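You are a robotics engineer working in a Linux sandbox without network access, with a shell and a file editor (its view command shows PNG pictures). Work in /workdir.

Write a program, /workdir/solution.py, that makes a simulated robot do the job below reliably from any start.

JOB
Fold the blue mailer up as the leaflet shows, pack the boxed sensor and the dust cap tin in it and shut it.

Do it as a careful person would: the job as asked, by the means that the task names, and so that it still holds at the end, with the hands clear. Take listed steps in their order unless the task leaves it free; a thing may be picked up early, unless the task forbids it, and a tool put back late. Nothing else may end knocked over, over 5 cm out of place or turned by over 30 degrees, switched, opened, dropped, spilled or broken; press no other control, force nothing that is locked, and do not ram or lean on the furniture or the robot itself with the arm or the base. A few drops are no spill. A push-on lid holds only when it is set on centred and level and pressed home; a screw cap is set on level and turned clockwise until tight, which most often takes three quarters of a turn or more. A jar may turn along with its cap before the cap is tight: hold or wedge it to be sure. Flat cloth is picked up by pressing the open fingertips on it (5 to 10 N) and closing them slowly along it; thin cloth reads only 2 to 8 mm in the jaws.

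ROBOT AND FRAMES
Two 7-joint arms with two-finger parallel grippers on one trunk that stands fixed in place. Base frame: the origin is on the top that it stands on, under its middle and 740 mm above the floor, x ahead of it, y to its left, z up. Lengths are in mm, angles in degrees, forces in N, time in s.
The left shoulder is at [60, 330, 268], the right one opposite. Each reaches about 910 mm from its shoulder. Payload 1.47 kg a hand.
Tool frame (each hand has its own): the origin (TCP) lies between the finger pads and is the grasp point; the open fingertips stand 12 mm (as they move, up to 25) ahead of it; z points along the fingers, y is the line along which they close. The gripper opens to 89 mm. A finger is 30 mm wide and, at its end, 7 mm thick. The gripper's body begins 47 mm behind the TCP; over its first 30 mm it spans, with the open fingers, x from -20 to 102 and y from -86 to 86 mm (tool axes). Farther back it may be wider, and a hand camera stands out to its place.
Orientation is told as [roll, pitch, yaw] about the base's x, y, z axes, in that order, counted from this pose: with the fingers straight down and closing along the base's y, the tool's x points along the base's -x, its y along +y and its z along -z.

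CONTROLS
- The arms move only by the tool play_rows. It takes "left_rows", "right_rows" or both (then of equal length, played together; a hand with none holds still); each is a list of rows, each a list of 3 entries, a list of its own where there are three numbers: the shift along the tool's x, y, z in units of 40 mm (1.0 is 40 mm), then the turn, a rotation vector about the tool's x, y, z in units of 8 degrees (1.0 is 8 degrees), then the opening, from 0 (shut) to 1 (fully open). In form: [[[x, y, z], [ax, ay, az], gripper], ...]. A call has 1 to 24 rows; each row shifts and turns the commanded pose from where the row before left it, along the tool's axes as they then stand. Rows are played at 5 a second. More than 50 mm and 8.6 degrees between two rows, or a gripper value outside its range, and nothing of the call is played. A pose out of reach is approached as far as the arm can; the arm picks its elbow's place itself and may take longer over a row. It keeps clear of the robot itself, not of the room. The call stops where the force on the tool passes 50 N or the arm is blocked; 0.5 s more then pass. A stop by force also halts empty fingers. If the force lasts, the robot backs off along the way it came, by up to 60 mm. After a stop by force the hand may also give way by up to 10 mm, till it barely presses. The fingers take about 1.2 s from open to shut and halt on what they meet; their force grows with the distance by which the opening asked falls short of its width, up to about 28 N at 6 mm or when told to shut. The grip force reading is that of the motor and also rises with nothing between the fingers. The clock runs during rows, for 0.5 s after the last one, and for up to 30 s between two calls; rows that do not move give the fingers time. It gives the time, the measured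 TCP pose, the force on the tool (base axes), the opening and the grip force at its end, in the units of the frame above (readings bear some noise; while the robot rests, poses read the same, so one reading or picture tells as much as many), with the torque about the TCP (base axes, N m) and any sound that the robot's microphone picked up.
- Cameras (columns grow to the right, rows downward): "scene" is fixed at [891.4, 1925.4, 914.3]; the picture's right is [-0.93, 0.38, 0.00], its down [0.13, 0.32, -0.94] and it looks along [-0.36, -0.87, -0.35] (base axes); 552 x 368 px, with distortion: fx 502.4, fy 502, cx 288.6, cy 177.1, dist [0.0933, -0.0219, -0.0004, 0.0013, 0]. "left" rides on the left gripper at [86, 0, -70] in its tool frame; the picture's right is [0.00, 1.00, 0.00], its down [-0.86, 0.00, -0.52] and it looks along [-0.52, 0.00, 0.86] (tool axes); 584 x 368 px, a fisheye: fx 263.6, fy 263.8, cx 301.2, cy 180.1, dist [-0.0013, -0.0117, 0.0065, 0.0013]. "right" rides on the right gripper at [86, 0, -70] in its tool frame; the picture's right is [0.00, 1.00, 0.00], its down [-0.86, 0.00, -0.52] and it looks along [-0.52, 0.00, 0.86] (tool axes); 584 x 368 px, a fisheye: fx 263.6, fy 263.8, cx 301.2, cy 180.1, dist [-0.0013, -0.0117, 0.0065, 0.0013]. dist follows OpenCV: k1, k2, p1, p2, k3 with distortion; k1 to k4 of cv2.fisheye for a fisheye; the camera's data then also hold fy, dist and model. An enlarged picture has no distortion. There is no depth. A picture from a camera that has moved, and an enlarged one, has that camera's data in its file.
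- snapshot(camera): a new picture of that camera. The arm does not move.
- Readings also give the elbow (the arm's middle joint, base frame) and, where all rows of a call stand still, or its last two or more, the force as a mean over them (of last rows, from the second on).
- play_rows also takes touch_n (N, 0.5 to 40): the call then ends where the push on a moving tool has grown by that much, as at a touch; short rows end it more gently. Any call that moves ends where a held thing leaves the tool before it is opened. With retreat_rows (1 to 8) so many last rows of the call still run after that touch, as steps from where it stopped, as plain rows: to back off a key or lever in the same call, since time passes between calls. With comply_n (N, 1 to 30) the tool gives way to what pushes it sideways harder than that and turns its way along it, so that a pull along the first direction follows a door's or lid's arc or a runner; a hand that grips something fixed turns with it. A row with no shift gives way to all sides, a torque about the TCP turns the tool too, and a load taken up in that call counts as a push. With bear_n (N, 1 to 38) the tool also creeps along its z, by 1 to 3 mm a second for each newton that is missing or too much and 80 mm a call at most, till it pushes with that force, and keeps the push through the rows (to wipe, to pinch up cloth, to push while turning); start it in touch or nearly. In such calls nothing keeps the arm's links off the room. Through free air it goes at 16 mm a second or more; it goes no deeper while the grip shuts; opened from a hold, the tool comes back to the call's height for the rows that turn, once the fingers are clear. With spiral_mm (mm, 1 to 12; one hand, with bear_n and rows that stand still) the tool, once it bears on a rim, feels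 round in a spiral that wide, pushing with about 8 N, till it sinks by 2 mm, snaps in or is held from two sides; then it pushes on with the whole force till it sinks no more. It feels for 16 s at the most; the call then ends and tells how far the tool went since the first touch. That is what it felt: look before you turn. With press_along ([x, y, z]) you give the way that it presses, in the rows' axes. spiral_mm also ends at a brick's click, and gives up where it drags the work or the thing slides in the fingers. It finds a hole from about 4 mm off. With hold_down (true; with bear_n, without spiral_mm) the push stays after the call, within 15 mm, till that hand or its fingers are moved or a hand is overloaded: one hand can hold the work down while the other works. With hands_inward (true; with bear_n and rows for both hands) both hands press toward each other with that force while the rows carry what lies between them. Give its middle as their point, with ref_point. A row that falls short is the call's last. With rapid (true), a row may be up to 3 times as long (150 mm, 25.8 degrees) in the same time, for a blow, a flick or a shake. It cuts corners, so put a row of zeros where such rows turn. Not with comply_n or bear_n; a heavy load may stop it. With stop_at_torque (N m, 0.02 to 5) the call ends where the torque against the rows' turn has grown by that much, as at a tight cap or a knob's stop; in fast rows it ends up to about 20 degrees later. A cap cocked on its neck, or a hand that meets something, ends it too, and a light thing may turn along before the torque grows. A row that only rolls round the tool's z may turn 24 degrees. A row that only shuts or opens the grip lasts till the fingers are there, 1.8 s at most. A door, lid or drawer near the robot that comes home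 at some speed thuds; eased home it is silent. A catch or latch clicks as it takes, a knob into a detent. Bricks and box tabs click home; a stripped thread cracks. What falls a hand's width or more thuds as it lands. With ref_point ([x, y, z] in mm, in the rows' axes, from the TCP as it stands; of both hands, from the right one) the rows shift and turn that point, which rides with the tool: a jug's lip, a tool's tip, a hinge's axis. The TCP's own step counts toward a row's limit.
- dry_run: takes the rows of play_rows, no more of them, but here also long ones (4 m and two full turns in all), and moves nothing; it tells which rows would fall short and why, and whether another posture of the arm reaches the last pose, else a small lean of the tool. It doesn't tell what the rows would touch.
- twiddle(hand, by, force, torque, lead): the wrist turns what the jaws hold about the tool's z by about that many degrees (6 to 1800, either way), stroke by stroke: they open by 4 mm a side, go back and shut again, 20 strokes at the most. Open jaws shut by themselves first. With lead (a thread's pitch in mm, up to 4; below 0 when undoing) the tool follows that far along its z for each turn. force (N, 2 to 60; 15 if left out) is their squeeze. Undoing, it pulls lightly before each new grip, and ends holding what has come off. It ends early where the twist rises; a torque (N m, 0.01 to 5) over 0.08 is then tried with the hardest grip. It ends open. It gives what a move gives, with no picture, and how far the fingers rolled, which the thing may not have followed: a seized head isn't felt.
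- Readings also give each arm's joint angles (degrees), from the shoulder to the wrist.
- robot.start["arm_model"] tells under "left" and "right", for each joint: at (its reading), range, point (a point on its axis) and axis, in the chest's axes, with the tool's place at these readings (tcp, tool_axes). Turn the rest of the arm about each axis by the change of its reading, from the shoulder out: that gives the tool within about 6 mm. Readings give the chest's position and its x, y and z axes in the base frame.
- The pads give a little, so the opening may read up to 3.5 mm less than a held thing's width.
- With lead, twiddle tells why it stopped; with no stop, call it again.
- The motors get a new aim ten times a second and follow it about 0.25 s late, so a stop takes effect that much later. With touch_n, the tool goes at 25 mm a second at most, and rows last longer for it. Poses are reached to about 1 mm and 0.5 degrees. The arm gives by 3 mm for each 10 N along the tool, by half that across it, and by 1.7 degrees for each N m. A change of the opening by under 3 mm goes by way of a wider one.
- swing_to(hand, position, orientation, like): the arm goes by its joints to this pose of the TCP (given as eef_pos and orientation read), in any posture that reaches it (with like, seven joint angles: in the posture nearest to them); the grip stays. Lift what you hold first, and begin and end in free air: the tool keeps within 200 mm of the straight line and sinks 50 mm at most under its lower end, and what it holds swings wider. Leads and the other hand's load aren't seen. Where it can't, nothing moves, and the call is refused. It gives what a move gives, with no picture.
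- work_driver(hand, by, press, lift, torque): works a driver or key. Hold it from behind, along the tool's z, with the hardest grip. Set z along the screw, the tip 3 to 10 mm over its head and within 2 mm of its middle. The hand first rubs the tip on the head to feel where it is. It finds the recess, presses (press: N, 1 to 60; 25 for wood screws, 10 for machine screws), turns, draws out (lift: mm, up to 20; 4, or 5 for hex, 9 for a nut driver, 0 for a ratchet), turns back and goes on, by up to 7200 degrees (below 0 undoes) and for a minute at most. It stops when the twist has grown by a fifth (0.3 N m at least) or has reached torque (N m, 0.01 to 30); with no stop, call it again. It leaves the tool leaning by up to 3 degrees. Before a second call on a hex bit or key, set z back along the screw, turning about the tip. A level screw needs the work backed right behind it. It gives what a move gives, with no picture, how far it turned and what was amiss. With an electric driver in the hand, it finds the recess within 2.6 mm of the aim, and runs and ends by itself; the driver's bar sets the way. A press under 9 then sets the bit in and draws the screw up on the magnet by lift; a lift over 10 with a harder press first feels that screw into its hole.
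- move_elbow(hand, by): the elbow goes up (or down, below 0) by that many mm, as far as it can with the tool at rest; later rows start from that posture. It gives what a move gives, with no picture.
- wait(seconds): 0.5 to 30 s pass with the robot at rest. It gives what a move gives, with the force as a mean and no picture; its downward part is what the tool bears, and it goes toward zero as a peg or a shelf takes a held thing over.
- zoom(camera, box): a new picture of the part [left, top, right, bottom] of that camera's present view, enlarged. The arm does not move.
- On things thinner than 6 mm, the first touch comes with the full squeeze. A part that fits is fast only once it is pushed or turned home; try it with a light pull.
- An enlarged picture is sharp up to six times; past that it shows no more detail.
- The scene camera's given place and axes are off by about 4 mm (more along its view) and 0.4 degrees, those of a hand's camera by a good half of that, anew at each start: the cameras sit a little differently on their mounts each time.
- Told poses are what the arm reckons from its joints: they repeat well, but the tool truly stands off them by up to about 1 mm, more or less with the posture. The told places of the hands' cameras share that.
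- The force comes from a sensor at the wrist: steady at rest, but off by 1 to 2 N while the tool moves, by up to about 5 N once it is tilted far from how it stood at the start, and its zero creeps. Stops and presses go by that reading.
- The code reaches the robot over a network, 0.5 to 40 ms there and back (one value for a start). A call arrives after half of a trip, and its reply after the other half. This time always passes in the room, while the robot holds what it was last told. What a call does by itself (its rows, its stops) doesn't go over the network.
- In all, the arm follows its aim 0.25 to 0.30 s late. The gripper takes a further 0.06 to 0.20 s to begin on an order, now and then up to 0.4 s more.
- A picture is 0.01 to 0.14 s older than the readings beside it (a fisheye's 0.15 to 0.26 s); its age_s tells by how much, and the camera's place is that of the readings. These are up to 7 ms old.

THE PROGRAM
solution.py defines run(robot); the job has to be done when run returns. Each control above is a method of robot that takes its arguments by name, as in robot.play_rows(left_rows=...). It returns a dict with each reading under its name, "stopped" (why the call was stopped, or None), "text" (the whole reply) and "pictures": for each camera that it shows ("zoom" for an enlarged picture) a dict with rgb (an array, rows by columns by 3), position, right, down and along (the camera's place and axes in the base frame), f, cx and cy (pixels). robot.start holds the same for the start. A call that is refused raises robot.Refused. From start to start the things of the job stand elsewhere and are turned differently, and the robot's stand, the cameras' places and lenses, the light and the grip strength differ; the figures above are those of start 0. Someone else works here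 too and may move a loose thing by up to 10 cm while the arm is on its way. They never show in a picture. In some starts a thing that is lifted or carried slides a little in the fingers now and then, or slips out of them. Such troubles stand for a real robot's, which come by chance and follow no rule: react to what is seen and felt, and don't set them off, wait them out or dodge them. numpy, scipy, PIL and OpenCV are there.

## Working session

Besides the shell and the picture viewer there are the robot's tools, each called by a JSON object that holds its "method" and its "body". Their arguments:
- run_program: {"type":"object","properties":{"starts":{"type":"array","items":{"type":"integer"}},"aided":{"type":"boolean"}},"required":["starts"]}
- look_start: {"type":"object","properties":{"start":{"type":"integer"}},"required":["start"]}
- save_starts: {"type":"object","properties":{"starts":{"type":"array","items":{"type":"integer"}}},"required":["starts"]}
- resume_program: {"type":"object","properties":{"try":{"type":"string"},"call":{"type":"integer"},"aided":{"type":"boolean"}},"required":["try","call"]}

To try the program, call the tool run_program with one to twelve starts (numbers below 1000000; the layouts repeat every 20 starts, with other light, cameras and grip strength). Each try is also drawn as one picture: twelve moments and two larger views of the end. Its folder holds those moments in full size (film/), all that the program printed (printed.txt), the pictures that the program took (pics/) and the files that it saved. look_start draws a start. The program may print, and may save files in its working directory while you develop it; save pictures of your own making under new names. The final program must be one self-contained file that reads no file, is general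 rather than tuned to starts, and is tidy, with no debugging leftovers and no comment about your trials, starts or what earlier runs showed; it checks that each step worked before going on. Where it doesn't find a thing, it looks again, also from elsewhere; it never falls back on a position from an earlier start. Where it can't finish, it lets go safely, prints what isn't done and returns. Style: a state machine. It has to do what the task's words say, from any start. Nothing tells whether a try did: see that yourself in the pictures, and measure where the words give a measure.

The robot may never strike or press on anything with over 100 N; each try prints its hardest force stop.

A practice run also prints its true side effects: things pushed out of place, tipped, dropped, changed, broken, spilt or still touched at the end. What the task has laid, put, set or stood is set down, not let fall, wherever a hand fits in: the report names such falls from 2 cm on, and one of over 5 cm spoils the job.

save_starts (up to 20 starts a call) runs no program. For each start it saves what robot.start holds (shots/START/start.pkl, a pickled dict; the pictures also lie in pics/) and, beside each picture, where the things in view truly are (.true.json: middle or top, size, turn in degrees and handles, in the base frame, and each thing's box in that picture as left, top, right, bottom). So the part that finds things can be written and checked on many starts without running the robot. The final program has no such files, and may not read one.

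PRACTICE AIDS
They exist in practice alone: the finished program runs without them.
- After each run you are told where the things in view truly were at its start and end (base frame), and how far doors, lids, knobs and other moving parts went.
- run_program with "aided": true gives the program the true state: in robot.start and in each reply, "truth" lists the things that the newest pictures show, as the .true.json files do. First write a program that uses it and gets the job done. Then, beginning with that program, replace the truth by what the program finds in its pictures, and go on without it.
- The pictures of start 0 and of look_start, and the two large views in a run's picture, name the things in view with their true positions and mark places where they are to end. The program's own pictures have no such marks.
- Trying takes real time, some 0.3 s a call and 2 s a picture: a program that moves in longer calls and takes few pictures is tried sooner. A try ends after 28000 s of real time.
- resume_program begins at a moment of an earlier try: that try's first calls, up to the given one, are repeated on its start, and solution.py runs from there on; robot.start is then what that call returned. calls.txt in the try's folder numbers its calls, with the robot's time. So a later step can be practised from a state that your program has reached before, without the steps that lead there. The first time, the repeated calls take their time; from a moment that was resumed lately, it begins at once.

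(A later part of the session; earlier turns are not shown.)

```bash
cd /workdir; cat src/d_paths.py src/z_dev.py
```

```text
# ---------------------------------------------------------------- paths in the mailer's frame
# `camera` is +1 or -1 and tells on which side of a leaning hand its camera stands.
# `side` is +1 or -1 for the mailer's side at +x or -x.

FRONT_CREASE = vec(0, -HALF_DEPTH, CARD / 2)
LID_CREASE = vec(0, 53.3, 62.2)   # with the back wall upright


def leaning(point, out, lean, camera, gap, offset=0.0):
    """The hand with its wrist leaning toward `out`, and its fingers opening in that plane.

    `point` lies on the line through the fingertips, `offset` from their middle toward `out`.
    """
    out = unit(out)
    rot = tool_axes(-(sin(lean) * out + cos(lean) * UP), camera * np.cross(UP, out))
    return Pose(vec(*point) - offset * (cos(lean) * out - sin(lean) * UP), rot, gap)


def nodding(out, lean, camera=1):
    """The tool's axes with the wrist leaning toward `out`, and the fingers opening across that."""
    return tool_axes(-(sin(lean) * unit(out) + cos(lean) * UP), camera * unit(out))


def on_flap(crease, out, angle, radius):
    """The place on a raised flap's outer face at `radius` from its crease."""
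    along, normal = out * cos(angle) + UP * sin(angle), out * sin(angle) - UP * cos(angle)
    return crease + radius * along + normal * CARD / 2


def not_below(point, z):
    return vec(point[0], point[1], max(point[2], z))


def backed_off(pose, distance):
    return shifted(pose, -pose.rot[:, 2] * distance)


def pressing(x, y, out, lean, camera):
    """Shut fingers on card that lies on the table."""
    return leaning((x, y, CARD), out, lean, camera, 0, 6)


def viewing(target, azimuth, distance):
    """The hand with its camera looking steeply down at the target."""
    out = vec(cos(azimuth), sin(azimuth), 0)
    rot = tool_axes(-UP * cos(7) + out * sin(7), out)
    eye = target + distance * (out * sin(15) + UP * cos(15))
    return Pose(eye - rot @ CAMERA_SEAT + rot[:, 2] * finger_length(FULL_GAP), rot, FULL_GAP)


def at_front_edge(x, camera, reach, z):
    """The outer pad flat against the front wall's cut edge, `reach` from the crease."""
    return leaning((x, -HALF_DEPTH - reach, z), FRONT, 5, camera, 44, 22)


def front_scoop(x, camera):
    """The outer finger slips under the raised edge and folds the wall past upright; the way back."""
    def under(angle, radius, lean):
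        point = on_flap(FRONT_CREASE + vec(x, 0, 0), FRONT, angle, radius)
        return leaning(not_below(point, 7.5), FRONT, lean, camera, 36, 18)

    fold = [(0, 75, 45), (5, 56, 45), (15, 52, 45), (30, 50, 45), (45, 46, 40), (60, 44, 30),
            (75, 44, 25), (90, 44, 20), (105, 44, 20)]
    back = [(85, 44, 20), (65, 44, 20), (50, 46, 25), (50, 110, 25)]
    return ([shifted(under(0, 80, 45), UP * 20)] + [under(*step) for step in fold],
            [under(*step) for step in back])


# Where along the front wall a hand pinches it.
Grip = namedtuple("Grip", "x camera")


def pinching(grip, wall=90, gap=0):
    """The fingers on both faces of the front wall, which stands at the given angle."""
    pose = leaning((grip.x, -HALF_DEPTH, 35.5), FRONT, 0, grip.camera, gap)
    return swung(pose, rot_x(90 - wall), FRONT_CREASE)


def pinch_path(grip, wall):
    wall = max(50, wall)
    around = pinching(grip, wall, 44)
    return [backed_off(around, 50), around, pinching(grip, wall), pinching(grip)]


def heeled(grip, wall, roll, pitch, pivot):
    """The pinch that tips the whole mailer about a place on the table and so lifts its far parts."""
    pose, crease = pinching(grip, wall), FRONT_CREASE + vec(grip.x, 0, 0)
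    moved = pivot + rot_y(roll) @ rot_x(-pitch) @ (crease - pivot)
    return Pose(moved + rot_y(roll) @ (pose.tip - crease), rot_y(roll) @ pose.rot, 0)


def tilted(roll, pitch, camera):
    return rot_x(-pitch) @ rot_y(roll) @ upright(camera)


def under_lid(angle, x=-50, radius=185):
    """Shut fingers that come from the -x side and bear the lid, which is in line with the back wall."""
    roll, pitch = np.interp(angle, [40, 90, 125], [-50, -35, -10]), np.interp(angle, [40, 90, 140], [0, 15, 20])
    tip = vec(x, HALF_DEPTH + radius * cos(angle), max(8, CARD / 2 + radius * sin(angle)))
    return Pose(tip, tilted(roll, pitch, BACK), 0)


def back_wall_push():
    """Over the top by the lid, down to the wall itself and far past upright; the way back."""
    def on_wall(angle, radius, pitch, roll=-5):
        rot = tilted(roll, pitch, BACK)
        return Pose(on_flap(vec(0, HALF_DEPTH, CARD / 2), BACK, angle, radius) + rot[:, 0] * 16, rot, 0)

    rise = [under_lid(a) for a in range(40, 91, 10)] + [under_lid(100, -40, 175), under_lid(110, -25, 150)]
    rise += [on_wall(115, 110, 20, -15), on_wall(122, 80, 15, -10), on_wall(130, 52, 10)]
    back = [(130, 52, 10), (110, 54, 20), (90, 56, 25), (70, 60, 35), (70, 140, 35)]
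    return rise, [on_wall(140, 50, 5), on_wall(145, 50, 0)], [on_wall(*step) for step in back]


def from_side(side, x, y, z):
    """Shut fingers that slant in from the side; the point is on their upper edge."""
    return leaning((side * x, y, z), (side, 0, 0), 50, -side, 0, -6)


def ear_path(side, end):
    """From outside, the fingers sweep the front (end -1) or back ear far in; the way back."""
    def at(x, y, z=14.5):
        return from_side(side, x, end * y, z)

    def on_ear(angle, radius, z=14.5):
        x, y = 85 + radius * cos(angle) + 1.5 * sin(angle), 56 - radius * sin(angle) + 1.5 * cos(angle)
        return at(x, y + (16 if angle < 90 else -16), z)

    fold = [(0, 35), (25, 35), (50, 35), (78, 38), (100, 26, 18), (115, 30, 23), (130, 32, 25),
            (145, 34, 25), (160, 34, 25)]
    back = [(145, 34, 20), (130, 34, 16), (110, 30)]
    return ([at(175, 88, 50), at(150, 88), at(120, 88)] + [on_ear(*step) for step in fold],
            [on_ear(*step) for step in back] + [at(100, 12), at(150, 12, 50)])


def back_wall_nudge(side):
    """The way round behind the lid's wing, and the push that sets the back wall upright."""
    way = [(190, 12, 70), (175, 130, 125), (105, 130, 125), (105, 100, 125)]
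    return [from_side(side, *step) for step in way], [from_side(side, 105, 50, 125)]


def side_wall_paths(side):
    """Under the side flap; up with it; over the ears with its inner half; squeezed into the slots."""
    out = vec(side, 0, 0)

    def under(point, lean, gap=0):
        return leaning(not_below(point, 12), out, lean, -side, gap, -gap / 2 - 6)

    entry = [under(out * 240 + UP * 52, 50), under(out * 240, 50), under(out * 196, 50)]
    rise = [under(on_flap(out * HALF_WIDTH + UP * CARD / 2, out, angle, 107), lean)
            for angle, lean in ((12, 50), (25, 50), (40, 50), (55, 45), (70, 35), (85, 25))]
    roll = [under(on_flap(out * 84 + UP * 62.6, out, angle, 44), lean, gap)
            for angle, lean, gap in ((100, 20, 0), (120, 14, 15), (140, 8, 30), (160, 4, 42), (180, 0, 44))]
    roll += [astride(side, 91.5, z, gap) for z, gap in ((55, 42), (40, 40), (28, 36))]
    return entry, rise, roll, [astride(side, 90, 22, gap) for gap in (20, 15, 11, 7)]


def astride(side, x, z, gap):
    """The upright hand over a side wall, its outer pad at x."""
    return leaning((side * x, 0, z), (side, 0, 0), 0, -side, gap, gap / 2)


def sideways(side, lean):
    return tool_axes(vec(-side * sin(lean), 0, -cos(lean)), UP)


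def wing_path(side):
    """A finger sweeps the wing forward and in, and the hand squeezes it to the lid; the way back."""
    def at(x, y, gap=56):
        return Pose(LID_CREASE + vec(side * x, y + gap / 2, 55), sideways(side, 70), gap)

    fold = [(175, 44), (110, 44), (110, 4), (107, -18), (99, -33), (86, -38), (72, -38, 46),
            (60, -33, 40), (48, -25, 30), (46, -11.5, 13)]
    back = [(46, -40, 48), (60, -54, 62), (90, -54, 62), (160, -54, 62)]
    return [at(*step) for step in fold], [at(*step) for step in back]


def tuck_path(side):
    """From the side, the hand pinches the tuck flap and bends it forward; the way back."""
    def at(x, angle, gap, give):
        tip = LID_CREASE + rot_x(-give) @ (UP * LID_DEPTH + rot_x(angle) @ vec(side * x, 0, 35))
        return Pose(tip, rot_x(angle - give) @ sideways(side, 90), gap)

    fold = [(150, 0, 50, 0), (50, 0, 50, 0)] + [(50, a, 0, min(7, a / 6)) for a in range(0, 111, 22)]
    back = [(50, 85, 0, 5), (50, 60, 0, 0), (50, 60, 36, 0), (140, 60, 36, 0)]
    return [at(*step) for step in fold], [at(*step) for step in back]


def on_lid(angle, from_ridge, lean, gap):
    """The back finger on the outside of the lid, which is `angle` forward of upright."""
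    point = on_flap(LID_CREASE, BACK, 90 + angle, LID_DEPTH - from_ridge)
    return leaning(point, BACK, lean, 1, gap, gap / 2)


def shut_paths():
    """The open hand takes lid and tuck flap as a V, swings the flap in, and presses the lid home."""
    def on_tuck(angle, radius):
        return on_flap(LID_CREASE + UP * LID_DEPTH, BACK, 90 + angle, radius)

    def front_finger(angle, gap):
        return leaning(on_tuck(angle, 35), BACK, 25, 1, gap, -gap / 2)

    def both(angle, from_ridge, radius):
        back, front = on_flap(LID_CREASE, BACK, 90, LID_DEPTH - from_ridge), on_tuck(angle, radius)
        span = front - back
        return leaning((back + front) / 2, BACK, np.degrees(np.arctan2(span[2], -span[1])), 1,
                       np.linalg.norm(span))

    catch = [shifted(front_finger(30, 52), (0, 15, 25)), front_finger(30, 52), front_finger(55, 52),
             front_finger(80, 50), both(100, 22, 35), both(118, 25, 33)]
    swing = [swung(catch[-1], rot_x(angle), LID_CREASE) for angle in (10, 20, 30, 40, 50, 58, 66)]
    home = [(66, 25, -30, 46), (68, 27, -10, 66), (75, 30, 0, 66), (84, 32, 0, 66), (93, 32, 0, 66)]
    return catch, swing, [on_lid(*step) for step in home]


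def way_between(start, goal, turn):
    """Places from start to goal; the shift is made early, the turn evenly."""
    share = np.linspace(0, 1, max(int(abs(turn) / 10), 4) + 1)[1:, None]
    return np.hstack([start[:2] + (goal[:2] - start[:2]) * np.minimum(1, 1.5 * share), start[2] + turn * share])


def carry_path(places, grip):
    return [placed(place, [shifted(pinching(grip), UP)])[0] for place in places]




# ======== dev hooks
import builtins,pickle,time,traceback,os,copy
np.set_printoptions(precision=1,suppress=True,linewidth=250)
_log=open('log.txt','w'); _T0=time.time(); D={'calls':0,'truth':{},'fresh':[],'looks':0,'job':None}
def print(*a): builtins.print(*a,file=_log,flush=True)
TN={'front':'front wall','back':'back wall','lid':'lid','tuck':'tuck flap'}
for _s,_n in(('-','left'),('+','right')):
    TN.update({'front ear'+_s:_n+' front ear','back ear'+_s:_n+' back ear','outer'+_s:_n+' outer wall','top'+_s:_n+' wall top','inner'+_s:_n+' inner wall','wing'+_s:_n+' lid wing'})
def _short(c): return ''.join(w[0] for w in c.split())+(c[-1] if c[-1] in'+-' else '')
_call=Session.call
def call(s,control,**kw):
    try: r=_call(s,control,**kw); D['calls']+=1
    except s.robot.Refused as e:
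        print('    refused',control,str(e)[:100],kw.get('hand'),np.round(kw.get('position',[0])),np.round(kw.get('like',[0]))); raise
    if 'truth' in r and control=='snapshot':
        tr=r['truth']; tr=tr.get('things',tr) if isinstance(tr,dict) else tr
        for t in tr: n=t['name'].replace('blue mailer ',''); D['truth'][n]=t; D['fresh'].append(n)
    where=lambda:'/'.join(f.name for f in traceback.extract_stack()[:-2] if f.name not in('call','play','move','run','work','<module>','step','f','_run_code','_run_module_as_main'))[-60:]
    if r.get('stopped') and not('touch_n' in kw): print('    STOP',r['t'],r['stopped'][:70],where())
    if 'out of reach' in r.get('text',''): print('    REACH',r['t'],where(),[l[:200] for l in r['text'].split('\n') if 'reach' in l],[np.round(r[h+'_joint angles']) for h in('left','right') if h+'_rows' in kw],[np.round(r[h+'_eef_pos']) for h in('left','right') if h+'_rows' in kw])
    m=re.search(r'heard:(.*)',r.get('text',''))
    if m: print('    heard',r['t'],m.group(1)[:60])
    if control=='play_rows':
        h='left' if 'left_rows' in kw else 'right'; F=np.array(r[h+'_force'])
        if VERBOSE or (np.linalg.norm(F)>24 and 'bear_n' not in kw): print(f"    {h[0]} t{r['t']} F{F.round()} gap{r[h+'_finger_gap']}",where())
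    return r
Session.call=call
_snap=Workbench.snap
def snap(s,hands=None): D['fresh']=[]; return _snap(s,hands)
Workbench.snap=snap
def tplace(n): t=D['truth'][n]; return vec(*t['centre'][:2],t['yaw'])
_fit=fit_mailer
def fit_mailer(views,shape,spread,hands=()):
    f=_fit(views,shape,spread,hands); D['looks']+=1; j=D['job']; T=D['truth']; fr=D['fresh']
    e=''
    if 'blue mailer' in fr or 'inside' in fr:
        if 'blue mailer' in fr:
            p=tplace('blue mailer'); e=f"err{np.r_[to_local(p,(*f.shape[:2],0))[:2],wrap(f.shape[2]-p[2])]}"+(f" tilt{T['blue mailer']['tilt']}" if T['blue mailer'].get('tilt') else '')
    ang=' '.join(f"{_short(c)}{a:.0f}/{T[TN[c]]['now']:.0f}" if TN[c] in fr else f"{_short(c)}{a:.0f}" for c,a in zip(CREASES,f.shape[3:]) if abs(a)>2 or TN[c] in fr and abs(T[TN[c]]['now'])>2)
    print(f"  L{D['looks']} t{j.session.reading['t']:.0f} {f.shape[:3].round()} {e} ag{f.agreement:.2f} d{f.doubt[:2].max():.1f} {ang}")
    pickle.dump(([(v.hand.side,v.picture,v.tool,v.hand.mount_error) for v in views],shape,spread,f.shape,{n:T[n] for n in fr}),open(f"look{D['looks']}.pkl",'wb'))
    return f
_fi=fit_item
def fit_item(view,item,guess,foot=0.0):
    p,sh=_fi(view,item,guess,foot); t=D['truth'].get(item.name) if item.name in D['fresh'] else None
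    print(f"  item {item.name} {p.round()} share{sh:.2f}",f"err{(p-tplace(item.name))[:2]} z{t['centre'][2]} tilt{t['tilt']}" if t else '',f"in box {to_local(D['job'].mailer.place,(*p[:2],0))[:2]}" if foot else ''); return p,sh
def peek(tag):
    j=D['job']; D['fresh']=[]; j.session.call('snapshot',camera='scene'); T=D['truth']; fr=D['fresh']
    b=f"{tplace('blue mailer').round()}" if 'blue mailer' in fr else ''
    print(f"   <{tag}> t{j.session.reading['t']:.0f} {b}",' '.join(f"{_short(c)}{T[TN[c]]['now']:.0f}" for c in CREASES if TN[c] in fr and abs(T[TN[c]]['now'])>2))
def _peeked(fn):
    def f(h,*a,**k):
        r=fn(h,*a,**k); c=traceback.extract_stack()[-2]
        if c.name in PEEK: peek(f"{c.line[:44]} F{(h.read('force')@rot_z(D['job'].mailer.place[2])).round()} g{h.measured.gap:.0f} z{h.measured.tip[2]:.0f}")
        return r
    return f
Hand.move=_peeked(Hand.move); Hand.press_down=_peeked(Hand.press_down)
_travel=Hand.travel
def travel(h,path,height):
    if VERBOSE: 
        p=h.plan([opened(at_height(path[0],max(height,path[0].tip[2])),h.gap)]+list(path),h.other.posture); print('    travel',h.side,h.pose.tip,h.posture[0].round(),'->',path[0].tip,round(p.score),None if p.postures is None else p.postures[0].round())
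    _travel(h,path,height)
    if VERBOSE: print('    arrived',h.posture[0].round())
Hand.travel=travel
def _wrap_state(name,fn):
    def step(job,*a):
        print(f"== {name} call{D['calls']} t{job.session.reading['t']} real{time.time()-_T0:.0f}")
        if not FAKE:
            s=job.session; keep=s.robot; s.robot=None; v=job.views; job.views=[]; rd=s.reading; s.reading={k:x for k,x in rd.items() if k not in('pictures','truth')}
            pickle.dump((job,name),open(f"state{D['calls']}.pkl",'wb')) if 0 else save_state(job,name); s.robot=keep; job.views=v; s.reading=rd
        if name==STOP_AT: raise SystemExit
        return fn(job,*a)
    return step
class _P(pickle.Pickler):
    def persistent_id(s,o): return o.__name__ if isinstance(o,type) and globals().get(o.__name__) is o and o.__module__==__name__ else None
class _U(pickle.Unpickler):
    def persistent_load(s,n): return globals()[n]
def save_state(job,name):
    with open(f"state{D['calls']}.pkl",'wb') as f: _P(f).dump((job,name))
for _n,(_f,_a,_x) in list(STATES.items()): STATES[_n]=(_wrap_state(_n,_f),_a,_x)
def run(robot):
    if 'arm_model' in robot.start and not RESUME: job,state=Job(robot),'find the things'
    else:
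        job,state=_U(open(f'/workdir/runs/{RESUME[0]}/state{RESUME[1]}.pkl','rb')).load(); job.session.robot=robot; D['calls']=RESUME[1]
    D['job']=job
    try: work(job,state)
    except SystemExit: pass
    except Exception: print(traceback.format_exc())
    print('end t',job.session.reading['t'],'real',round(time.time()-_T0))
```

```bash
cd /workdir; cat src/c_vision.py
```

```text
# ---------------------------------------------------------------- the things

CARD = 3.0
WALL = 60.7          # height of the front and back walls
HALF_DEPTH = 53.6    # from the middle of the floor to their creases
HALF_WIDTH = 88.3    # from the middle of the floor to the side walls' creases
LID_DEPTH = 103.7

# A panel hangs on its parent by a crease through `point` and folds up about `axis`.
Panel = namedtuple("Panel", "parent point axis outline")


def cutting_pattern():
    """The blank's panels by name; a name that ends in + or - lies on that side of x."""
    def both_sides(half):
        return half + [(-x, y) for x, y in reversed(half)]

    def mirrored(outline, sx, sy=1):
        return [(sx * x, sy * y) for x, y in outline]

    def strip(x0, y0, x1, y1):
        return [(x0, -y0), (x1, -y1), (x1, y1), (x0, y0)]

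    rim = HALF_DEPTH + WALL
    ridge = rim + LID_DEPTH
    notch = [(11 * cos(a), 10 * sin(a) - rim) for a in (0, 35, 70)]
    corner = [(49.7 + 22 * cos(a), 249.2 + 22 * sin(a)) for a in (0, 22, 45, 68, 90)]
    ear = [(85, 56.5), (130, 56.5), (133.6, 60), (133.6, 96.2), (109, 110.6), (85, 112)]
    wing = [(77, 116), (95, 121.5), (110.6, 136.4), (123, 152.6), (128, 160), (128, 192), (77, 210)]
    panels = {
        "floor": Panel(None, None, None, strip(-HALF_WIDTH, HALF_DEPTH, HALF_WIDTH, HALF_DEPTH)),
        "front": Panel("floor", -HALF_DEPTH, "-x", both_sides([(85, -HALF_DEPTH), (85, -rim)] + notch)),
        "back": Panel("floor", HALF_DEPTH, "+x", both_sides([(85, HALF_DEPTH), (85, rim)])),
        "lid": Panel("back", rim, "+x", both_sides([(76, rim), (76, ridge)])),
        "tuck": Panel("lid", ridge, "+x", both_sides([(71.7, ridge)] + corner))}
    for s, sign, axis in ((1, "+", "-y"), (-1, "-", "+y")):
        for name, parent, x, outline in (
                ("front ear", "front", 85, mirrored(ear, 1, -1)),
                ("back ear", "back", 85, ear),
                ("outer", "floor", HALF_WIDTH, strip(HALF_WIDTH, 54.8, 149.4, 54.8)),
                ("top", "outer" + sign, 149.4, strip(149.4, 50.5, 156.2, 50.5)),
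                ("inner", "top" + sign, 156.2, strip(156.2, 50.5, 214.6, 47.5)),
                ("wing", "lid", 77, wing)):
            panels[name + sign] = Panel(parent, s * x, axis, mirrored(outline, s))
    return panels


PANELS = cutting_pattern()
CREASES = list(PANELS)[1:]


def outline_samples():
    """Points along all outlines, with their directions and the numbers of their panels."""
    points, directions, owners = [], [], []
    for number, panel in enumerate(PANELS.values()):
        corners = np.array([(x, y, CARD / 2) for x, y in panel.outline])
        if np.cross(corners, np.roll(corners, -1, 0))[:, 2].sum() < 0:
            corners = corners[::-1]
        for a, b in zip(corners, np.roll(corners, -1, 0)):
            count = int(np.linalg.norm(b - a) / 7) + 1
            points += [a + (b - a) * t for t in np.r_[0, (np.arange(count) + 0.5) / count]]
            directions += [0 * a] + [unit(b - a)] * count
            owners += [number] * (count + 1)
    return np.array(points), np.array(directions), np.array(owners)


OUTLINE, OUTLINE_WAY, OUTLINE_PANEL = outline_samples()


def panel_frames(shape):
    """Each panel's turn and shift; shape is the mailer's place followed by its crease angles."""
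    frames = {"floor": (rot_z(shape[2]), vec(shape[0], shape[1], 0))}
    for name, angle in zip(CREASES, shape[3:]):
        parent, point, axis, _ = PANELS[name]
        angle = angle if axis[0] == "+" else -angle
        fold, hinge = ((rot_x(angle), vec(0, point, CARD / 2)) if axis[1] == "x"
                       else (rot_y(angle), vec(point, 0, CARD / 2)))
        rot, shift = frames[parent]
        frames[name] = rot @ fold, shift + rot @ (hinge - fold @ hinge)
    return [np.array(part) for part in zip(*frames.values())]


def on_panels(shape, points, owners):
    rots, shifts = panel_frames(shape)
    return np.einsum("nij,nj->ni", rots[owners], points) + shifts[owners]


class Mailer:
    """What is known of the mailer: its place and crease angles, and how unsure each angle is."""

    def __init__(self, place):
        self.shape = np.r_[place, np.zeros(len(CREASES))]
        self.slack = np.zeros(len(CREASES))

    @property
    def place(self):
        return self.shape[:3].copy()

    def __getitem__(self, crease):
        return self.shape[3 + CREASES.index(crease)]

    def expect(self, crease, angle, slack):
        self.shape[3 + CREASES.index(crease)], self.slack[CREASES.index(crease)] = angle, slack

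    def outline(self, place=None):
        shape = self.shape if place is None else np.r_[place, self.shape[3:]]
        return on_panels(shape, OUTLINE, OUTLINE_PANEL)

    def path(self, poses):
        return placed(self.place, poses)


Item = namedtuple("Item", "name width height outline")
SENSOR = Item("boxed sensor", 52, 20, [(-40, -26), (40, -26), (40, 26), (-40, 26)])
TIN = Item("dust cap tin", 50, 17, [(25 * cos(a), 25 * sin(a)) for a in range(0, 360, 15)])
SENSOR_BAND = [(-40, 11), (40, 11), (40, 26), (-40, 26)]
SENSOR_LABEL = [(-40, -26), (40, -26), (40, 11), (-40, 11)]


# ---------------------------------------------------------------- seeing

def ramp(value, zero, one):
    return np.clip((value - zero) / (one - zero), 0, 1)


class View:
    """A hand camera's picture, as maps of how much each pixel looks like each material."""

    def __init__(self, hand, picture):
        self.hand, self.picture, self.tool = hand, picture, hand.measured.rot
        self.axes = np.column_stack([picture[key] for key in ("right", "down", "along")])
        red, green, blue = cv2.split(cv2.GaussianBlur(picture["rgb"].astype("f"), (0, 0), 0.7) + 6)
        g, b = green / red, blue / red
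        lit = ramp(red, 50, 70)
        card = ramp(b, 1.3, 1.6) * ramp(g, 1.12, 1.27)
        warm = ramp(b, 0.8, 0.68) * lit
        tin = ramp(g, 0.64, 0.5) * lit
        band = ramp(g, 0.7, 0.6) * ramp(blue / green, 0.8, 0.68) * lit
        white = ramp(b, 0.62, 0.82) * ramp(b, 1.5, 1.2) * lit
        self.blueness = blue - red
        self.maps = {"card": card - warm, "tin": tin, "band": band, "white": white,
                     "carton": np.minimum(white + band, 1),
                     "yellow": (warm > 0.5) * (green - blue) / np.maximum(red - blue, 1)}

    def eye(self):
        return self.picture["position"] + self.tool @ self.hand.mount_error[:3]

    def project(self, points):
        """Pixel places of base-frame points."""
        axes = turn_matrix(self.tool @ self.hand.mount_error[3:]) @ self.axes
        x, y, z = np.moveaxis((points - self.eye()) @ axes, -1, 0)
        radius = np.hypot(x, y) + 1e-9
        angle = np.minimum(np.arctan2(radius, z), 1.5)
        scale = angle * np.polyval([*self.picture["dist"][::-1], 1], angle ** 2) / radius
        return np.stack([self.picture["f"] * x * scale + self.picture["cx"],
                         self.picture["fy"] * y * scale + self.picture["cy"]], -1)

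    def cover(self, polygons):
        mask = np.zeros(self.blueness.shape, np.uint8)
        for polygon in polygons:
            cv2.fillPoly(mask, [np.round(polygon * 16).astype(np.int32)], 1, shift=4)
        return mask

    def total(self, material, mask):
        return cv2.mean(self.maps[material], mask)[0] * cv2.countNonZero(mask)

    def silhouette(self, shape):
        faces = [self.project(on_panels(shape, OUTLINE + UP * z, OUTLINE_PANEL))
                 for z in (-CARD / 2, CARD / 2)]
        return self.cover(face[OUTLINE_PANEL == n] for face in faces for n in range(len(PANELS)))


def read_pixels(image, pixels):
    return cv2.remap(image, pixels.astype("f"), None, cv2.INTER_LINEAR)


class TableMap:
    """A grid over the table, on which the views are laid and shapes are sought."""

    CELL, CORNER, SIZE = 4.0, vec(-200, -660), (220, 350)

    def __init__(self, views):
        self.views = views
        self.cells = np.stack(np.meshgrid(*map(np.arange, self.SIZE)), -1) * self.CELL + self.CORNER

    def layers(self, material, z):
        points = np.dstack([self.cells, np.full(self.cells.shape[:2], z)])
        return np.array([read_pixels(v.maps[material], v.project(points)) for v in self.views])

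    def bare(self):
        """The cells where some view shows the table's wood, which is yellower than the floor's."""
        near = (abs(self.cells - vec(200, 0)) < vec(100, 400)).all(-1)
        bare = np.zeros(near.shape, bool)
        for layer in self.layers("yellow", 0):
            wood = layer[near & (layer > 0.2)]
            if len(wood) > 100:
                bare |= cv2.medianBlur(layer, 5) > np.median(wood) - 0.08
        return bare

    def overlap(self, layer, outlines, yaw):
        """For a shape laid with its origin on each cell, the mean of the layer under it."""
        corners = [np.array(o) @ rot_z(yaw)[:2, :2].T / self.CELL for o in outlines]
        reach = int(max(abs(c).max() for c in corners)) + 1
        stencil = np.zeros((2 * reach + 1,) * 2, "f")
        for c in corners:
            cv2.fillPoly(stencil, [np.round((c + reach) * 16).astype(np.int32)], 1, shift=4)
        return cv2.filter2D(layer, -1, stencil / stencil.sum(), borderType=cv2.BORDER_CONSTANT)

    def peak(self, score_at, yaws):
        scores = np.array([score_at(yaw) for yaw in yaws])
        k, row, column = np.unravel_index(scores.argmax(), scores.shape)
        return np.r_[self.cells[row, column], yaws[k]], scores.max()

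    def seek_blank(self):
        card = self.layers("card", CARD).mean(0)
        outlines = [panel.outline for panel in PANELS.values()]
        return self.peak(lambda yaw: self.overlap(card, outlines, yaw), range(0, 360, 6))

    def seek_item(self, item):
        if item is TIN:
            red = self.layers("tin", TIN.height).max(0)
            around = np.array(TIN.outline) * 2.2
            return self.peak(lambda yaw: self.overlap(red, [TIN.outline], yaw)
                             - 0.5 * self.overlap(red, [around], yaw), [0])
        pairs = list(zip(self.layers("band", SENSOR.height), self.layers("white", SENSOR.height)))
        return self.peak(lambda yaw: np.max([np.sqrt(abs(self.overlap(band, [SENSOR_BAND], yaw)
                                                         * self.overlap(white, [SENSOR_LABEL], yaw)))
                                             for band, white in pairs], 0), range(0, 360, 10))


def climb(score, start, steps, halvings):
    """Pattern search for the greatest score."""
    point, best = np.array(start, float), score(start)
    for scale in 0.5 ** np.arange(halvings + 1):
        for _ in range(6):
            before = best
            for step in np.diag(steps * scale)[steps > 0]:
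                for trial in (point + step, point - step):
                    value = score(trial)
                    if value > best:
                        point, best = trial, value
                        break
            if best == before:
                break
    return point, best


def fit_item(view, item, guess, foot=0.0):
    """The item's place, and the share of its outline that has its colour."""
    def solid(place, outline, heights):
        points = to_base(place, [(x, y, foot + z) for x, y in outline for z in heights])
        return view.cover([cv2.convexHull(view.project(points).astype("f"))[:, 0]])

    def parts(place):
        body = solid(place, item.outline, (0, item.height))
        if item is TIN:
            return [("tin", body)]
        return [("carton", body), ("band", solid(place, SENSOR_BAND, (item.height,)))]

    def score(place):
        return sum(view.total(kind, mask) - 0.45 * cv2.countNonZero(mask) for kind, mask in parts(place))

    place, _ = climb(score, guess, vec(6, 6, 0 if item is TIN else 8), 4)
    return place, min(cv2.mean(view.maps[kind], mask)[0] for kind, mask in parts(place))


def silhouette_edges(view, shape, reach):
    """Outline points on the silhouette, and where the picture has the card's edge near them."""
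    rots = panel_frames(shape)[0][OUTLINE_PANEL]
    sight = np.einsum("nji,nj->ni", rots, view.eye() - on_panels(shape, OUTLINE, OUTLINE_PANEL))
    cut_seen = np.sign((np.cross(OUTLINE_WAY, UP) * sight).sum(1))
    local = OUTLINE - UP * (cut_seen * np.sign(sight[:, 2]) * CARD / 2)[:, None]
    pixels = view.project(on_panels(shape, local, OUTLINE_PANEL))
    way = view.project(on_panels(shape, local + OUTLINE_WAY, OUTLINE_PANEL)) - pixels
    normals = way[:, ::-1] * vec(1, -1) / (np.linalg.norm(way, axis=1, keepdims=True) + 1e-9)

    def across(image, offsets):
        return read_pixels(image, pixels[:, None] + normals[:, None] * offsets[:, None])

    covered = across(view.silhouette(shape).astype("f"), vec(-4, -2, 2.5, 5))
    outward = covered[:, :2].mean(1) - covered[:, 2:].mean(1)
    normals *= np.sign(outward)[:, None]
    offsets = np.arange(-reach - 3, reach + 3.1, 0.5)
    blueness, card = across(view.blueness, offsets), across(view.maps["card"], offsets)
    fall = blueness[:, :-4] - blueness[:, 4:]
    valid = (card[:, :-12] > 0.6) & (card[:, 12:] < -0.4)
    best = np.argmax(fall[:, 4:-4] * valid * (1 - 0.3 * abs(offsets[6:-6]) / reach), 1)
    window = best[:, None] + np.arange(9)
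    weights = np.maximum(np.take_along_axis(fall, window, 1), 0) ** 2 + 1e-6
    found = (weights * offsets[2:-2][window]).sum(1) / weights.sum(1)
    in_sight = (abs(outward) > 0.8) & ((abs(card) > 0.4).mean(1) > 0.7)
    keep = in_sight & valid.any(1)
    edges = pixels + normals * found[:, None]
    return local[keep], OUTLINE_PANEL[keep], edges[keep], normals[keep], in_sight.sum()


Fit = namedtuple("Fit", "shape doubt agreement")


def fit_mailer(views, shape, spread, hands=()):
    """Fits the shape to the views' edges, and with it the camera mounts of the given hands.

    spread is how unsure each entry of the shape was. The result tells how unsure they are now,
    and which share of the silhouette in sight lies on an edge.
    """
    prior = np.r_[shape, np.zeros(6 * len(hands))]
    spread = np.r_[spread, [2.3, 2.3, 2.3, 0.25, 0.25, 0.25] * len(hands)]
    free, count = np.flatnonzero(spread), len(shape)

    def overlap(trial):
        unlikely = ((trial - shape)[spread[:count] > 0] / spread[:count][spread[:count] > 0]) ** 2
        return sum(v.total("card", v.silhouette(trial)) for v in views) - 10 * unlikely.sum()

    def misses(values):
        for i, hand in enumerate(hands):
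            hand.mount_error = values[count + 6 * i:count + 6 * i + 6]
        return np.concatenate([((view.project(on_panels(values[:count], local, owners)) - edges)
                                * normals).sum(1)
                               for view, (local, owners, edges, normals, _) in zip(views, matches)])

    values = prior.copy()
    values[:3], _ = climb(lambda place: overlap(np.r_[place, shape[3:]]), shape[:3], spread[:3], 2)
    values[:count], _ = climb(overlap, values[:count], np.minimum(spread[:count], 6), 1)
    for reach in (8, 6, 4, 3, 3, 2):
        matches = [silhouette_edges(view, values[:count], reach) for view in views]
        for _ in range(2):
            nudged = np.array([misses(values + 0.01 * step) for step in np.eye(len(values))[free]])
            miss = misses(values)
            slope = (nudged - miss) / 0.01
            weights = 0.5 / (1 + (miss / (0.3 * reach)) ** 2) ** 2
            covariance = np.linalg.inv((slope * weights) @ slope.T + np.diag(spread[free] ** -2))
            values[free] -= covariance @ (slope @ (weights * miss)
                                          + (values - prior)[free] / spread[free] ** 2)
    doubt = np.zeros(len(values))
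    doubt[free] = np.sqrt(np.diag(covariance))
    in_sight = sum(match[-1] for match in matches)
    return Fit(values[:count], doubt[:count], (abs(misses(values)) < 1.3).sum() / (in_sight + 5))
```

```bash
cd /workdir; for s in 12 13; do echo "#### $s"; cut -c1-230 runs/036_start$s/log.txt; done; echo; echo "#### 7"; cut -c1-230 runs/036_start7/log.txt | sed -n '/== raise the back/,$p'
```

```text
#### 12
== find the things call0 t0.0 real0
  L1 t41 [271. 335. 100.] err[ 0.2  1.4 -0.3] ag1.00 d0.2 
== make room call23 t40.8 real50
  item boxed sensor [ 226. -123.  170.] share0.73 err[-0.5  0.8] z10.0 tilt0 
  item boxed sensor [ 298. -279.  180.] share0.72 err[-0.1 -0.2] z10.0 tilt0 
  item dust cap tin [256.  -4.   0.] share0.82 err[-1.8  1.4] z9.0 tilt0 
  item dust cap tin [ 286. -370.    0.] share0.82 err[-2.5  0.5] z9.0 tilt0 
== raise the front wall call53 t81.3 real95
  L2 t82 [270. 335. 100.] err[ 0.6  2.  -0.3] ag0.98 d0.4 
    REACH 88.6 raise_front/go/travel/travel ['right hand out of reach, approached as far as the arm can: row 14 (row 14: the arm would meet the other arm; short by 12.0 mm and 1.0 degrees)'] [array([ 74.,  20.,   0., 126.,  -2.,  
Could not raise the front wall: the right hand did not get to its work.
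Not done: raise the front wall, set the front wall, raise the back wall, fold the left ears, lock the left wall, fold the right ears, lock the right wall, pack the sensor, pack the tin, fold the right wing, fold the tuck flap, fol
end t 88.6 real 103
#### 13
== find the things call0 t0.0 real0
  L1 t37 [205.  85. 107.] err[-0.2 -0.   0.3] ag0.96 d0.2 
== make room call22 t37.1 real40
  item boxed sensor [ 188. -210.  162.] share0.75 err[-0.1 -1.8] z10.0 tilt0 
  item boxed sensor [ 297. -280.  180.] share0.75 err[-0.2 -1. ] z10.0 tilt0 
  item dust cap tin [101. -94.   0.] share0.84 err[ 0.4 -2.2] z11.0 tilt5 in box [-140.1  152.4]
  item dust cap tin [ 288. -373.    0.] share0.84 err[-1.  -0.8] z9.0 tilt0 
== raise the front wall call52 t78.3 real89
  L2 t80 [205.  85. 107.] err[0.1 0.2 0.4] ag0.98 d0.4 
  L3 t90 [207.  83. 107.] err[-2.  -1.   0.4] ag0.98 d0.3 
  L4 t100 [205.  83. 107.] err[-0.6  1.6  0.4] ag0.96 d0.3 
    STOP 105.4 stopped in row 3 (left hand): the force on the tool passed its limit a raise_front/lift_front_edge
Could not raise the front wall: the right hand was stopped: stopped in row 3 (left hand): the force on the tool passed its limit at 50 N (the readings are from after the stop); the commanded pose is now the measured one.
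Not done: raise the front wall, set the front wall, raise the back wall, fold the left ears, lock the left wall, fold the right ears, lock the right wall, pack the sensor, pack the tin, fold the right wing, fold the tuck flap, fol
end t 110.8 real 130

#### 7
== raise the back wall call108 t164.6 real227
  L10 t181 [272. 105. 183.] err[ 0.5  4.3 -0.7] ag0.61 d3.1 f86/86 b10/8 l4/6 fe+-8/-8 fe--7/-8
  L11 t198 [274. 107. 182.] err[-1.4  1.8 -0.5] ag0.61 d1.7 f89/86 b36/36 l4/2 fe+-8/-8 fe--7
  L12 t223 [274. 110. 183.] err[-1.6 -1.4  0.5] ag0.83 d1.4 f89/86 b82/88 l4/1 fe+-8/-7 be+-10/-13 fe--7 be--12/-13
    STOP 226.2 stopped in row 3 (left hand): the held thing left the tool; the comman raise_back
== fold the left ears call140 t227.6 real360
  L13 t229 [273. 109. 183.] err[-1.3  0.  -0. ] ag0.97 d0.4 f89/86 b88/88 l3/1 fe+-6/-7 be+-11/-13 fe--7 be--13/-13
  L14 t240 [274. 109. 183.] err[-1.6 -0.2 -0.2] ag0.92 d0.3 f89/86 b89/88 fe+-7/-7 be+-10/-13 fe--1/-7 be--12
  L15 t252 [261.  29. 110.] err[-2.4 -1.2 -0.2] ag0.83 d0.4 f92/90 b83/80 l-3/0 fe+-7/-7 be+-12/-13 fe--4/-7 be--12
  L16 t280 [259.  29. 110.] err[-2.3  0.7 -0.2] ag0.63 d0.3 f92/90 b80/74 l-3 fe+-6/-7 be+-10/-13 fe-90/92 be-91/84
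== lock the left wall call171 t280.4 real466
    REACH 283.6 roll_side ["right hand out of reach, approached as far as the arm can: row 8 (row 8: the arm would meet the robot's body; short by 22.0 mm and 0.0 degrees)"] [array([-17., -49.,  22., 177.,  59.,  87., -50.])] [arr
   <hand.move(behind) F[-0.  0. -0.] g0 z121> t284 [259.  31. 110.] f90 b74 fe+-7 be+-13 fe-92 be-84
   <hand.move(nudge, step=12, rest=5) F[-1.  2.  0.] g0 z121> t287 [259.  31. 110.] f92 b93 l4 fe+-7 be+-13 fe-92 be-84 w-8
    REACH 288.5 roll_side ["right hand out of reach, approached as far as the arm can: row 6 (row 6: the arm would meet the robot's body; short by 15.0 mm and 0.0 degrees)"] [array([-13., -46.,  27., 176.,  67.,  83., -48.])] [arr
   <hand.move(behind[::-1], step=15) F[-1.  0. -0.] g0 z120> t288 [259.  31. 110.] f90 b88 fe+-7 be+-13 fe-92 be-84
   <hand.move(entry[:2]) F[-0.  0. -0.] g0 z7> t291 [259.  31. 110.] f90 b88 fe+-7 be+-13 fe-92
   <hand.move(entry[2:]) F[-1.  0. -1.] g0 z7> t292 [259.  32. 110.] f84 b86 fe+-7 be+-13 o+4 fe-92
   <hand.move(rise, step=20) F[-1.  0. -1.] g0 z105> t296 [259.  31. 110.] f90 b85 fe+-7 be+-13 fe-92 be-88 o-80 t-6 i-6
   <hand.move(roll, step=10) F[ 1. -1.  1.] g36 z28> t300 [259.  31. 110.] f90 b85 fe+-7 be+-13 fe-89 be-89 o-89 t-96 i-49
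   <hand.move([pose], rest=2) F[4. 1. 6.] g22 z24> t302 [259.  31. 110.] f90 b86 fe+-7 be+-13 fe-89 be-90 o-89 t-97 i-64
   <hand.move([pose], rest=2) F[6. 1. 5.] g21 z24> t304 [260.  30. 110.] f90 b86 fe+-7 be+-13 fe-89 be-89 o-89 t-93 i-70
   <hand.move([pose], rest=2) F[6. 0. 6.] g19 z25> t305 [260.  30. 110.] f90 b86 fe+-7 be+-13 fe-89 be-89 o-89 t-86 i-80
   <hand.move([pose], rest=2) F[9. 1. 7.] g18 z24> t306 [260.  29. 111.] f90 b86 fe+-7 be+-13 fe-89 be-89 o-89 t-84 i-83
   <hand.press_down(force, rows=8) F[ 6.  3. 15.] g18 z24> t308 [260.  29. 111.] f90 b86 fe+-7 be+-13 fe-89 be-89 o-89 t-83 i-84
   <hand.move([at_height(hand.pose, 80)]) F[-0.  1. -0.] g36 z76> t311 [259.  31. 110.] f90 b85 fe+-7 be+-13 fe-89 be-85 o-55 t-58 i-51
   <hand.move([top], rest=2) F[-1. -0.  0.] g0 z76> t313 [259.  31. 110.] f90 b85 fe+-7 be+-13 fe-89 be-85 o-50 t-56 i-48
   <hand.move([at_height(top, 68)]) F[-1.  2.  3.] g0 z64> t314 [259.  31. 110.] f90 b85 fe+-7 be+-13 fe-89 be-85 o-47 t-64 i-55
   <hand.press_down(force, rows=8) F[-2.  6. 14.] g0 z63> t316 [259.  31. 110.] f90 b86 fe+-7 be+-13 fe-89 be-87 o-48 t-64 i-55
   <hand.move([at_height(top, 90)]) F[-1.  0. -0.] g0 z84> t317 [259.  31. 110.] f90 b85 fe+-7 be+-13 fe-89 be-85 o-47 t-54 i-47
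   <hand.move([at_height(roll[-1], 90), roll[-1] F[-1. -3.  6.] g42 z33> t319 [259.  32. 110.] f90 b86 fe+-7 be+-13 fe-130 be-115 o-55 t-62 i-56
   <hand.move([pose], rest=2) F[-1. -1.  4.] g30 z24> t321 [259.  31. 110.] f90 b86 fe+-7 be+-13 fe-117 be-82 o-44 t-62 i-59
   <hand.move([pose], rest=2) F[ 1. -1.  3.] g30 z24> t322 [259.  31. 110.] f90 b87 fe+-7 be+-13 fe-112 be-82 o-42 t-63 i-59
   <hand.move([pose], rest=2) F[0. 1. 5.] g30 z24> t323 [259.  31. 110.] f90 b87 fe+-7 be+-13 fe-109 be-81 o-39 t-64 i-59
   <hand.move([pose], rest=2) F[1. 1. 2.] g30 z23> t325 [259.  31. 110.] f90 b87 fe+-7 be+-13 fe-107 be-81 o-37 t-64 i-59
   <hand.press_down(force, rows=8) F[-0.  8. 21.] g30 z22> t327 [259.  31. 110.] f90 b87 fe+-7 be+-13 fe-109 be-86 o-39 t-62 i-61
   <hand.move([at_height(hand.pose, 80)]) F[-0.  0. -0.] g37 z74> t339 [259.  31. 110.] f90 b87 fe+-7 be+-13 fe-92 be-85 o-40 t-54 i-48
   <hand.move([top], rest=2) F[-4.  1.  4.] g13 z74> t340 [259.  32. 110.] f90 b86 fe+-7 be+-13 fe-92 be-85 o-41 t-62 i-40
   <hand.move([at_height(top, 68)]) F[-5.  1.  4.] g14 z63> t341 [259.  32. 110.] f90 b86 fe+-7 be+-13 fe-92 be-85 o-33 t-79 i-38
   <hand.press_down(force, rows=8) F[-3.  7. 22.] g2 z61> t343 [259.  32. 110.] f90 b87 fe+-7 be+-13 fe-92 be-88 o-28 t-76 i-50
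    STOP 344.4 stopped in row 1 (right hand): the held thing left the tool; the comma roll_side
   <hand.move([at_height(top, 90)]) F[-1. -0. -0.] g0 z90> t345 [259.  31. 110.] f90 b86 fe+-7 be+-13 fe-92 be-85 o-43 t-54 i-47
   <hand.move([at_height(roll[-1], 90), roll[-1] F[-1.  6. 13.] g50 z35> t347 [261.  33. 110.] f91 b86 fe+-7 be+-13 fe-101 be-99 o-48 t-62 i-58
   <hand.move([pose], rest=2) F[0. 1. 8.] g30 z25> t349 [261.  31. 111.] f90 b87 fe+-7 be+-13 fe-92 be-83 o-44 t-62 i-59
   <hand.move([pose], rest=2) F[2. 0. 6.] g30 z25> t350 [260.  31. 111.] f90 b87 fe+-7 be+-13 fe-92 be-82 o-43 t-62 i-59
   <hand.move([pose], rest=2) F[ 2. -0.  6.] g30 z25> t351 [260.  31. 111.] f90 b87 fe+-7 be+-13 fe-90 be-82 o-41 t-62 i-60
   <hand.move([pose], rest=2) F[2. 2. 6.] g30 z24> t352 [260.  31. 111.] f90 b88 fe+-7 fe-86 be-82 o-38 t-63 i-60
    STOP 353.6 stopped in row 4 (right hand): the held thing left the tool; the comma roll_side/press_down
   <hand.press_down(force, rows=8) F[-1.  2.  4.] g30 z23> t354 [260.  31. 111.] f90 b88 fe+-7 fe-86 be-85 o-39 t-59 i-64
   <hand.move([at_height(hand.pose, 80)]) F[-1.  0. -1.] g38 z79> t363 [260.  31. 110.] f90 b87 fe+-7 be+-13 fe-92 be-85 o-41 t-54 i-47
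   <hand.move([top], rest=2) F[-2.  1.  2.] g7 z80> t365 [260.  31. 110.] f90 b87 fe+-7 be+-13 fe-92 be-85 o-43 t-54 i-47
    STOP 366.1 stopped in row 1 (right hand): the held thing left the tool; the comma roll_side
   <hand.move([at_height(top, 68)]) F[-0.  1.  0.] g0 z68> t367 [260.  31. 110.] f90 b86 fe+-7 be+-13 fe-92 be-85 o-39 t-67 i-53
   <hand.press_down(force, rows=8) F[-3. 12. 30.] g0 z64> t369 [260.  31. 111.] f90 b86 fe+-7 be+-13 fe-92 be-92 o-42 t-62 i-61
   <hand.move([at_height(top, 90)]) F[-1.  0.  0.] g0 z81> t370 [260.  31. 110.] f90 b86 fe+-7 be+-13 fe-92 be-85 o-43 t-56 i-49
   <hand.move([at_height(roll[-1], 90), roll[-1] F[-2. -1.  2.] g44 z32> t372 [261.  33. 110.] f91 b86 fe+-7 fe-103 be-103 o-52 t-63 i-56
Could not lock the left wall: the side wall's tabs do not click home.
Not done: lock the left wall, fold the right ears, lock the right wall, pack the sensor, pack the tin, fold the right wing, fold the tuck flap, fold the left wing, shut the lid.
end t 378.1 real 715
```

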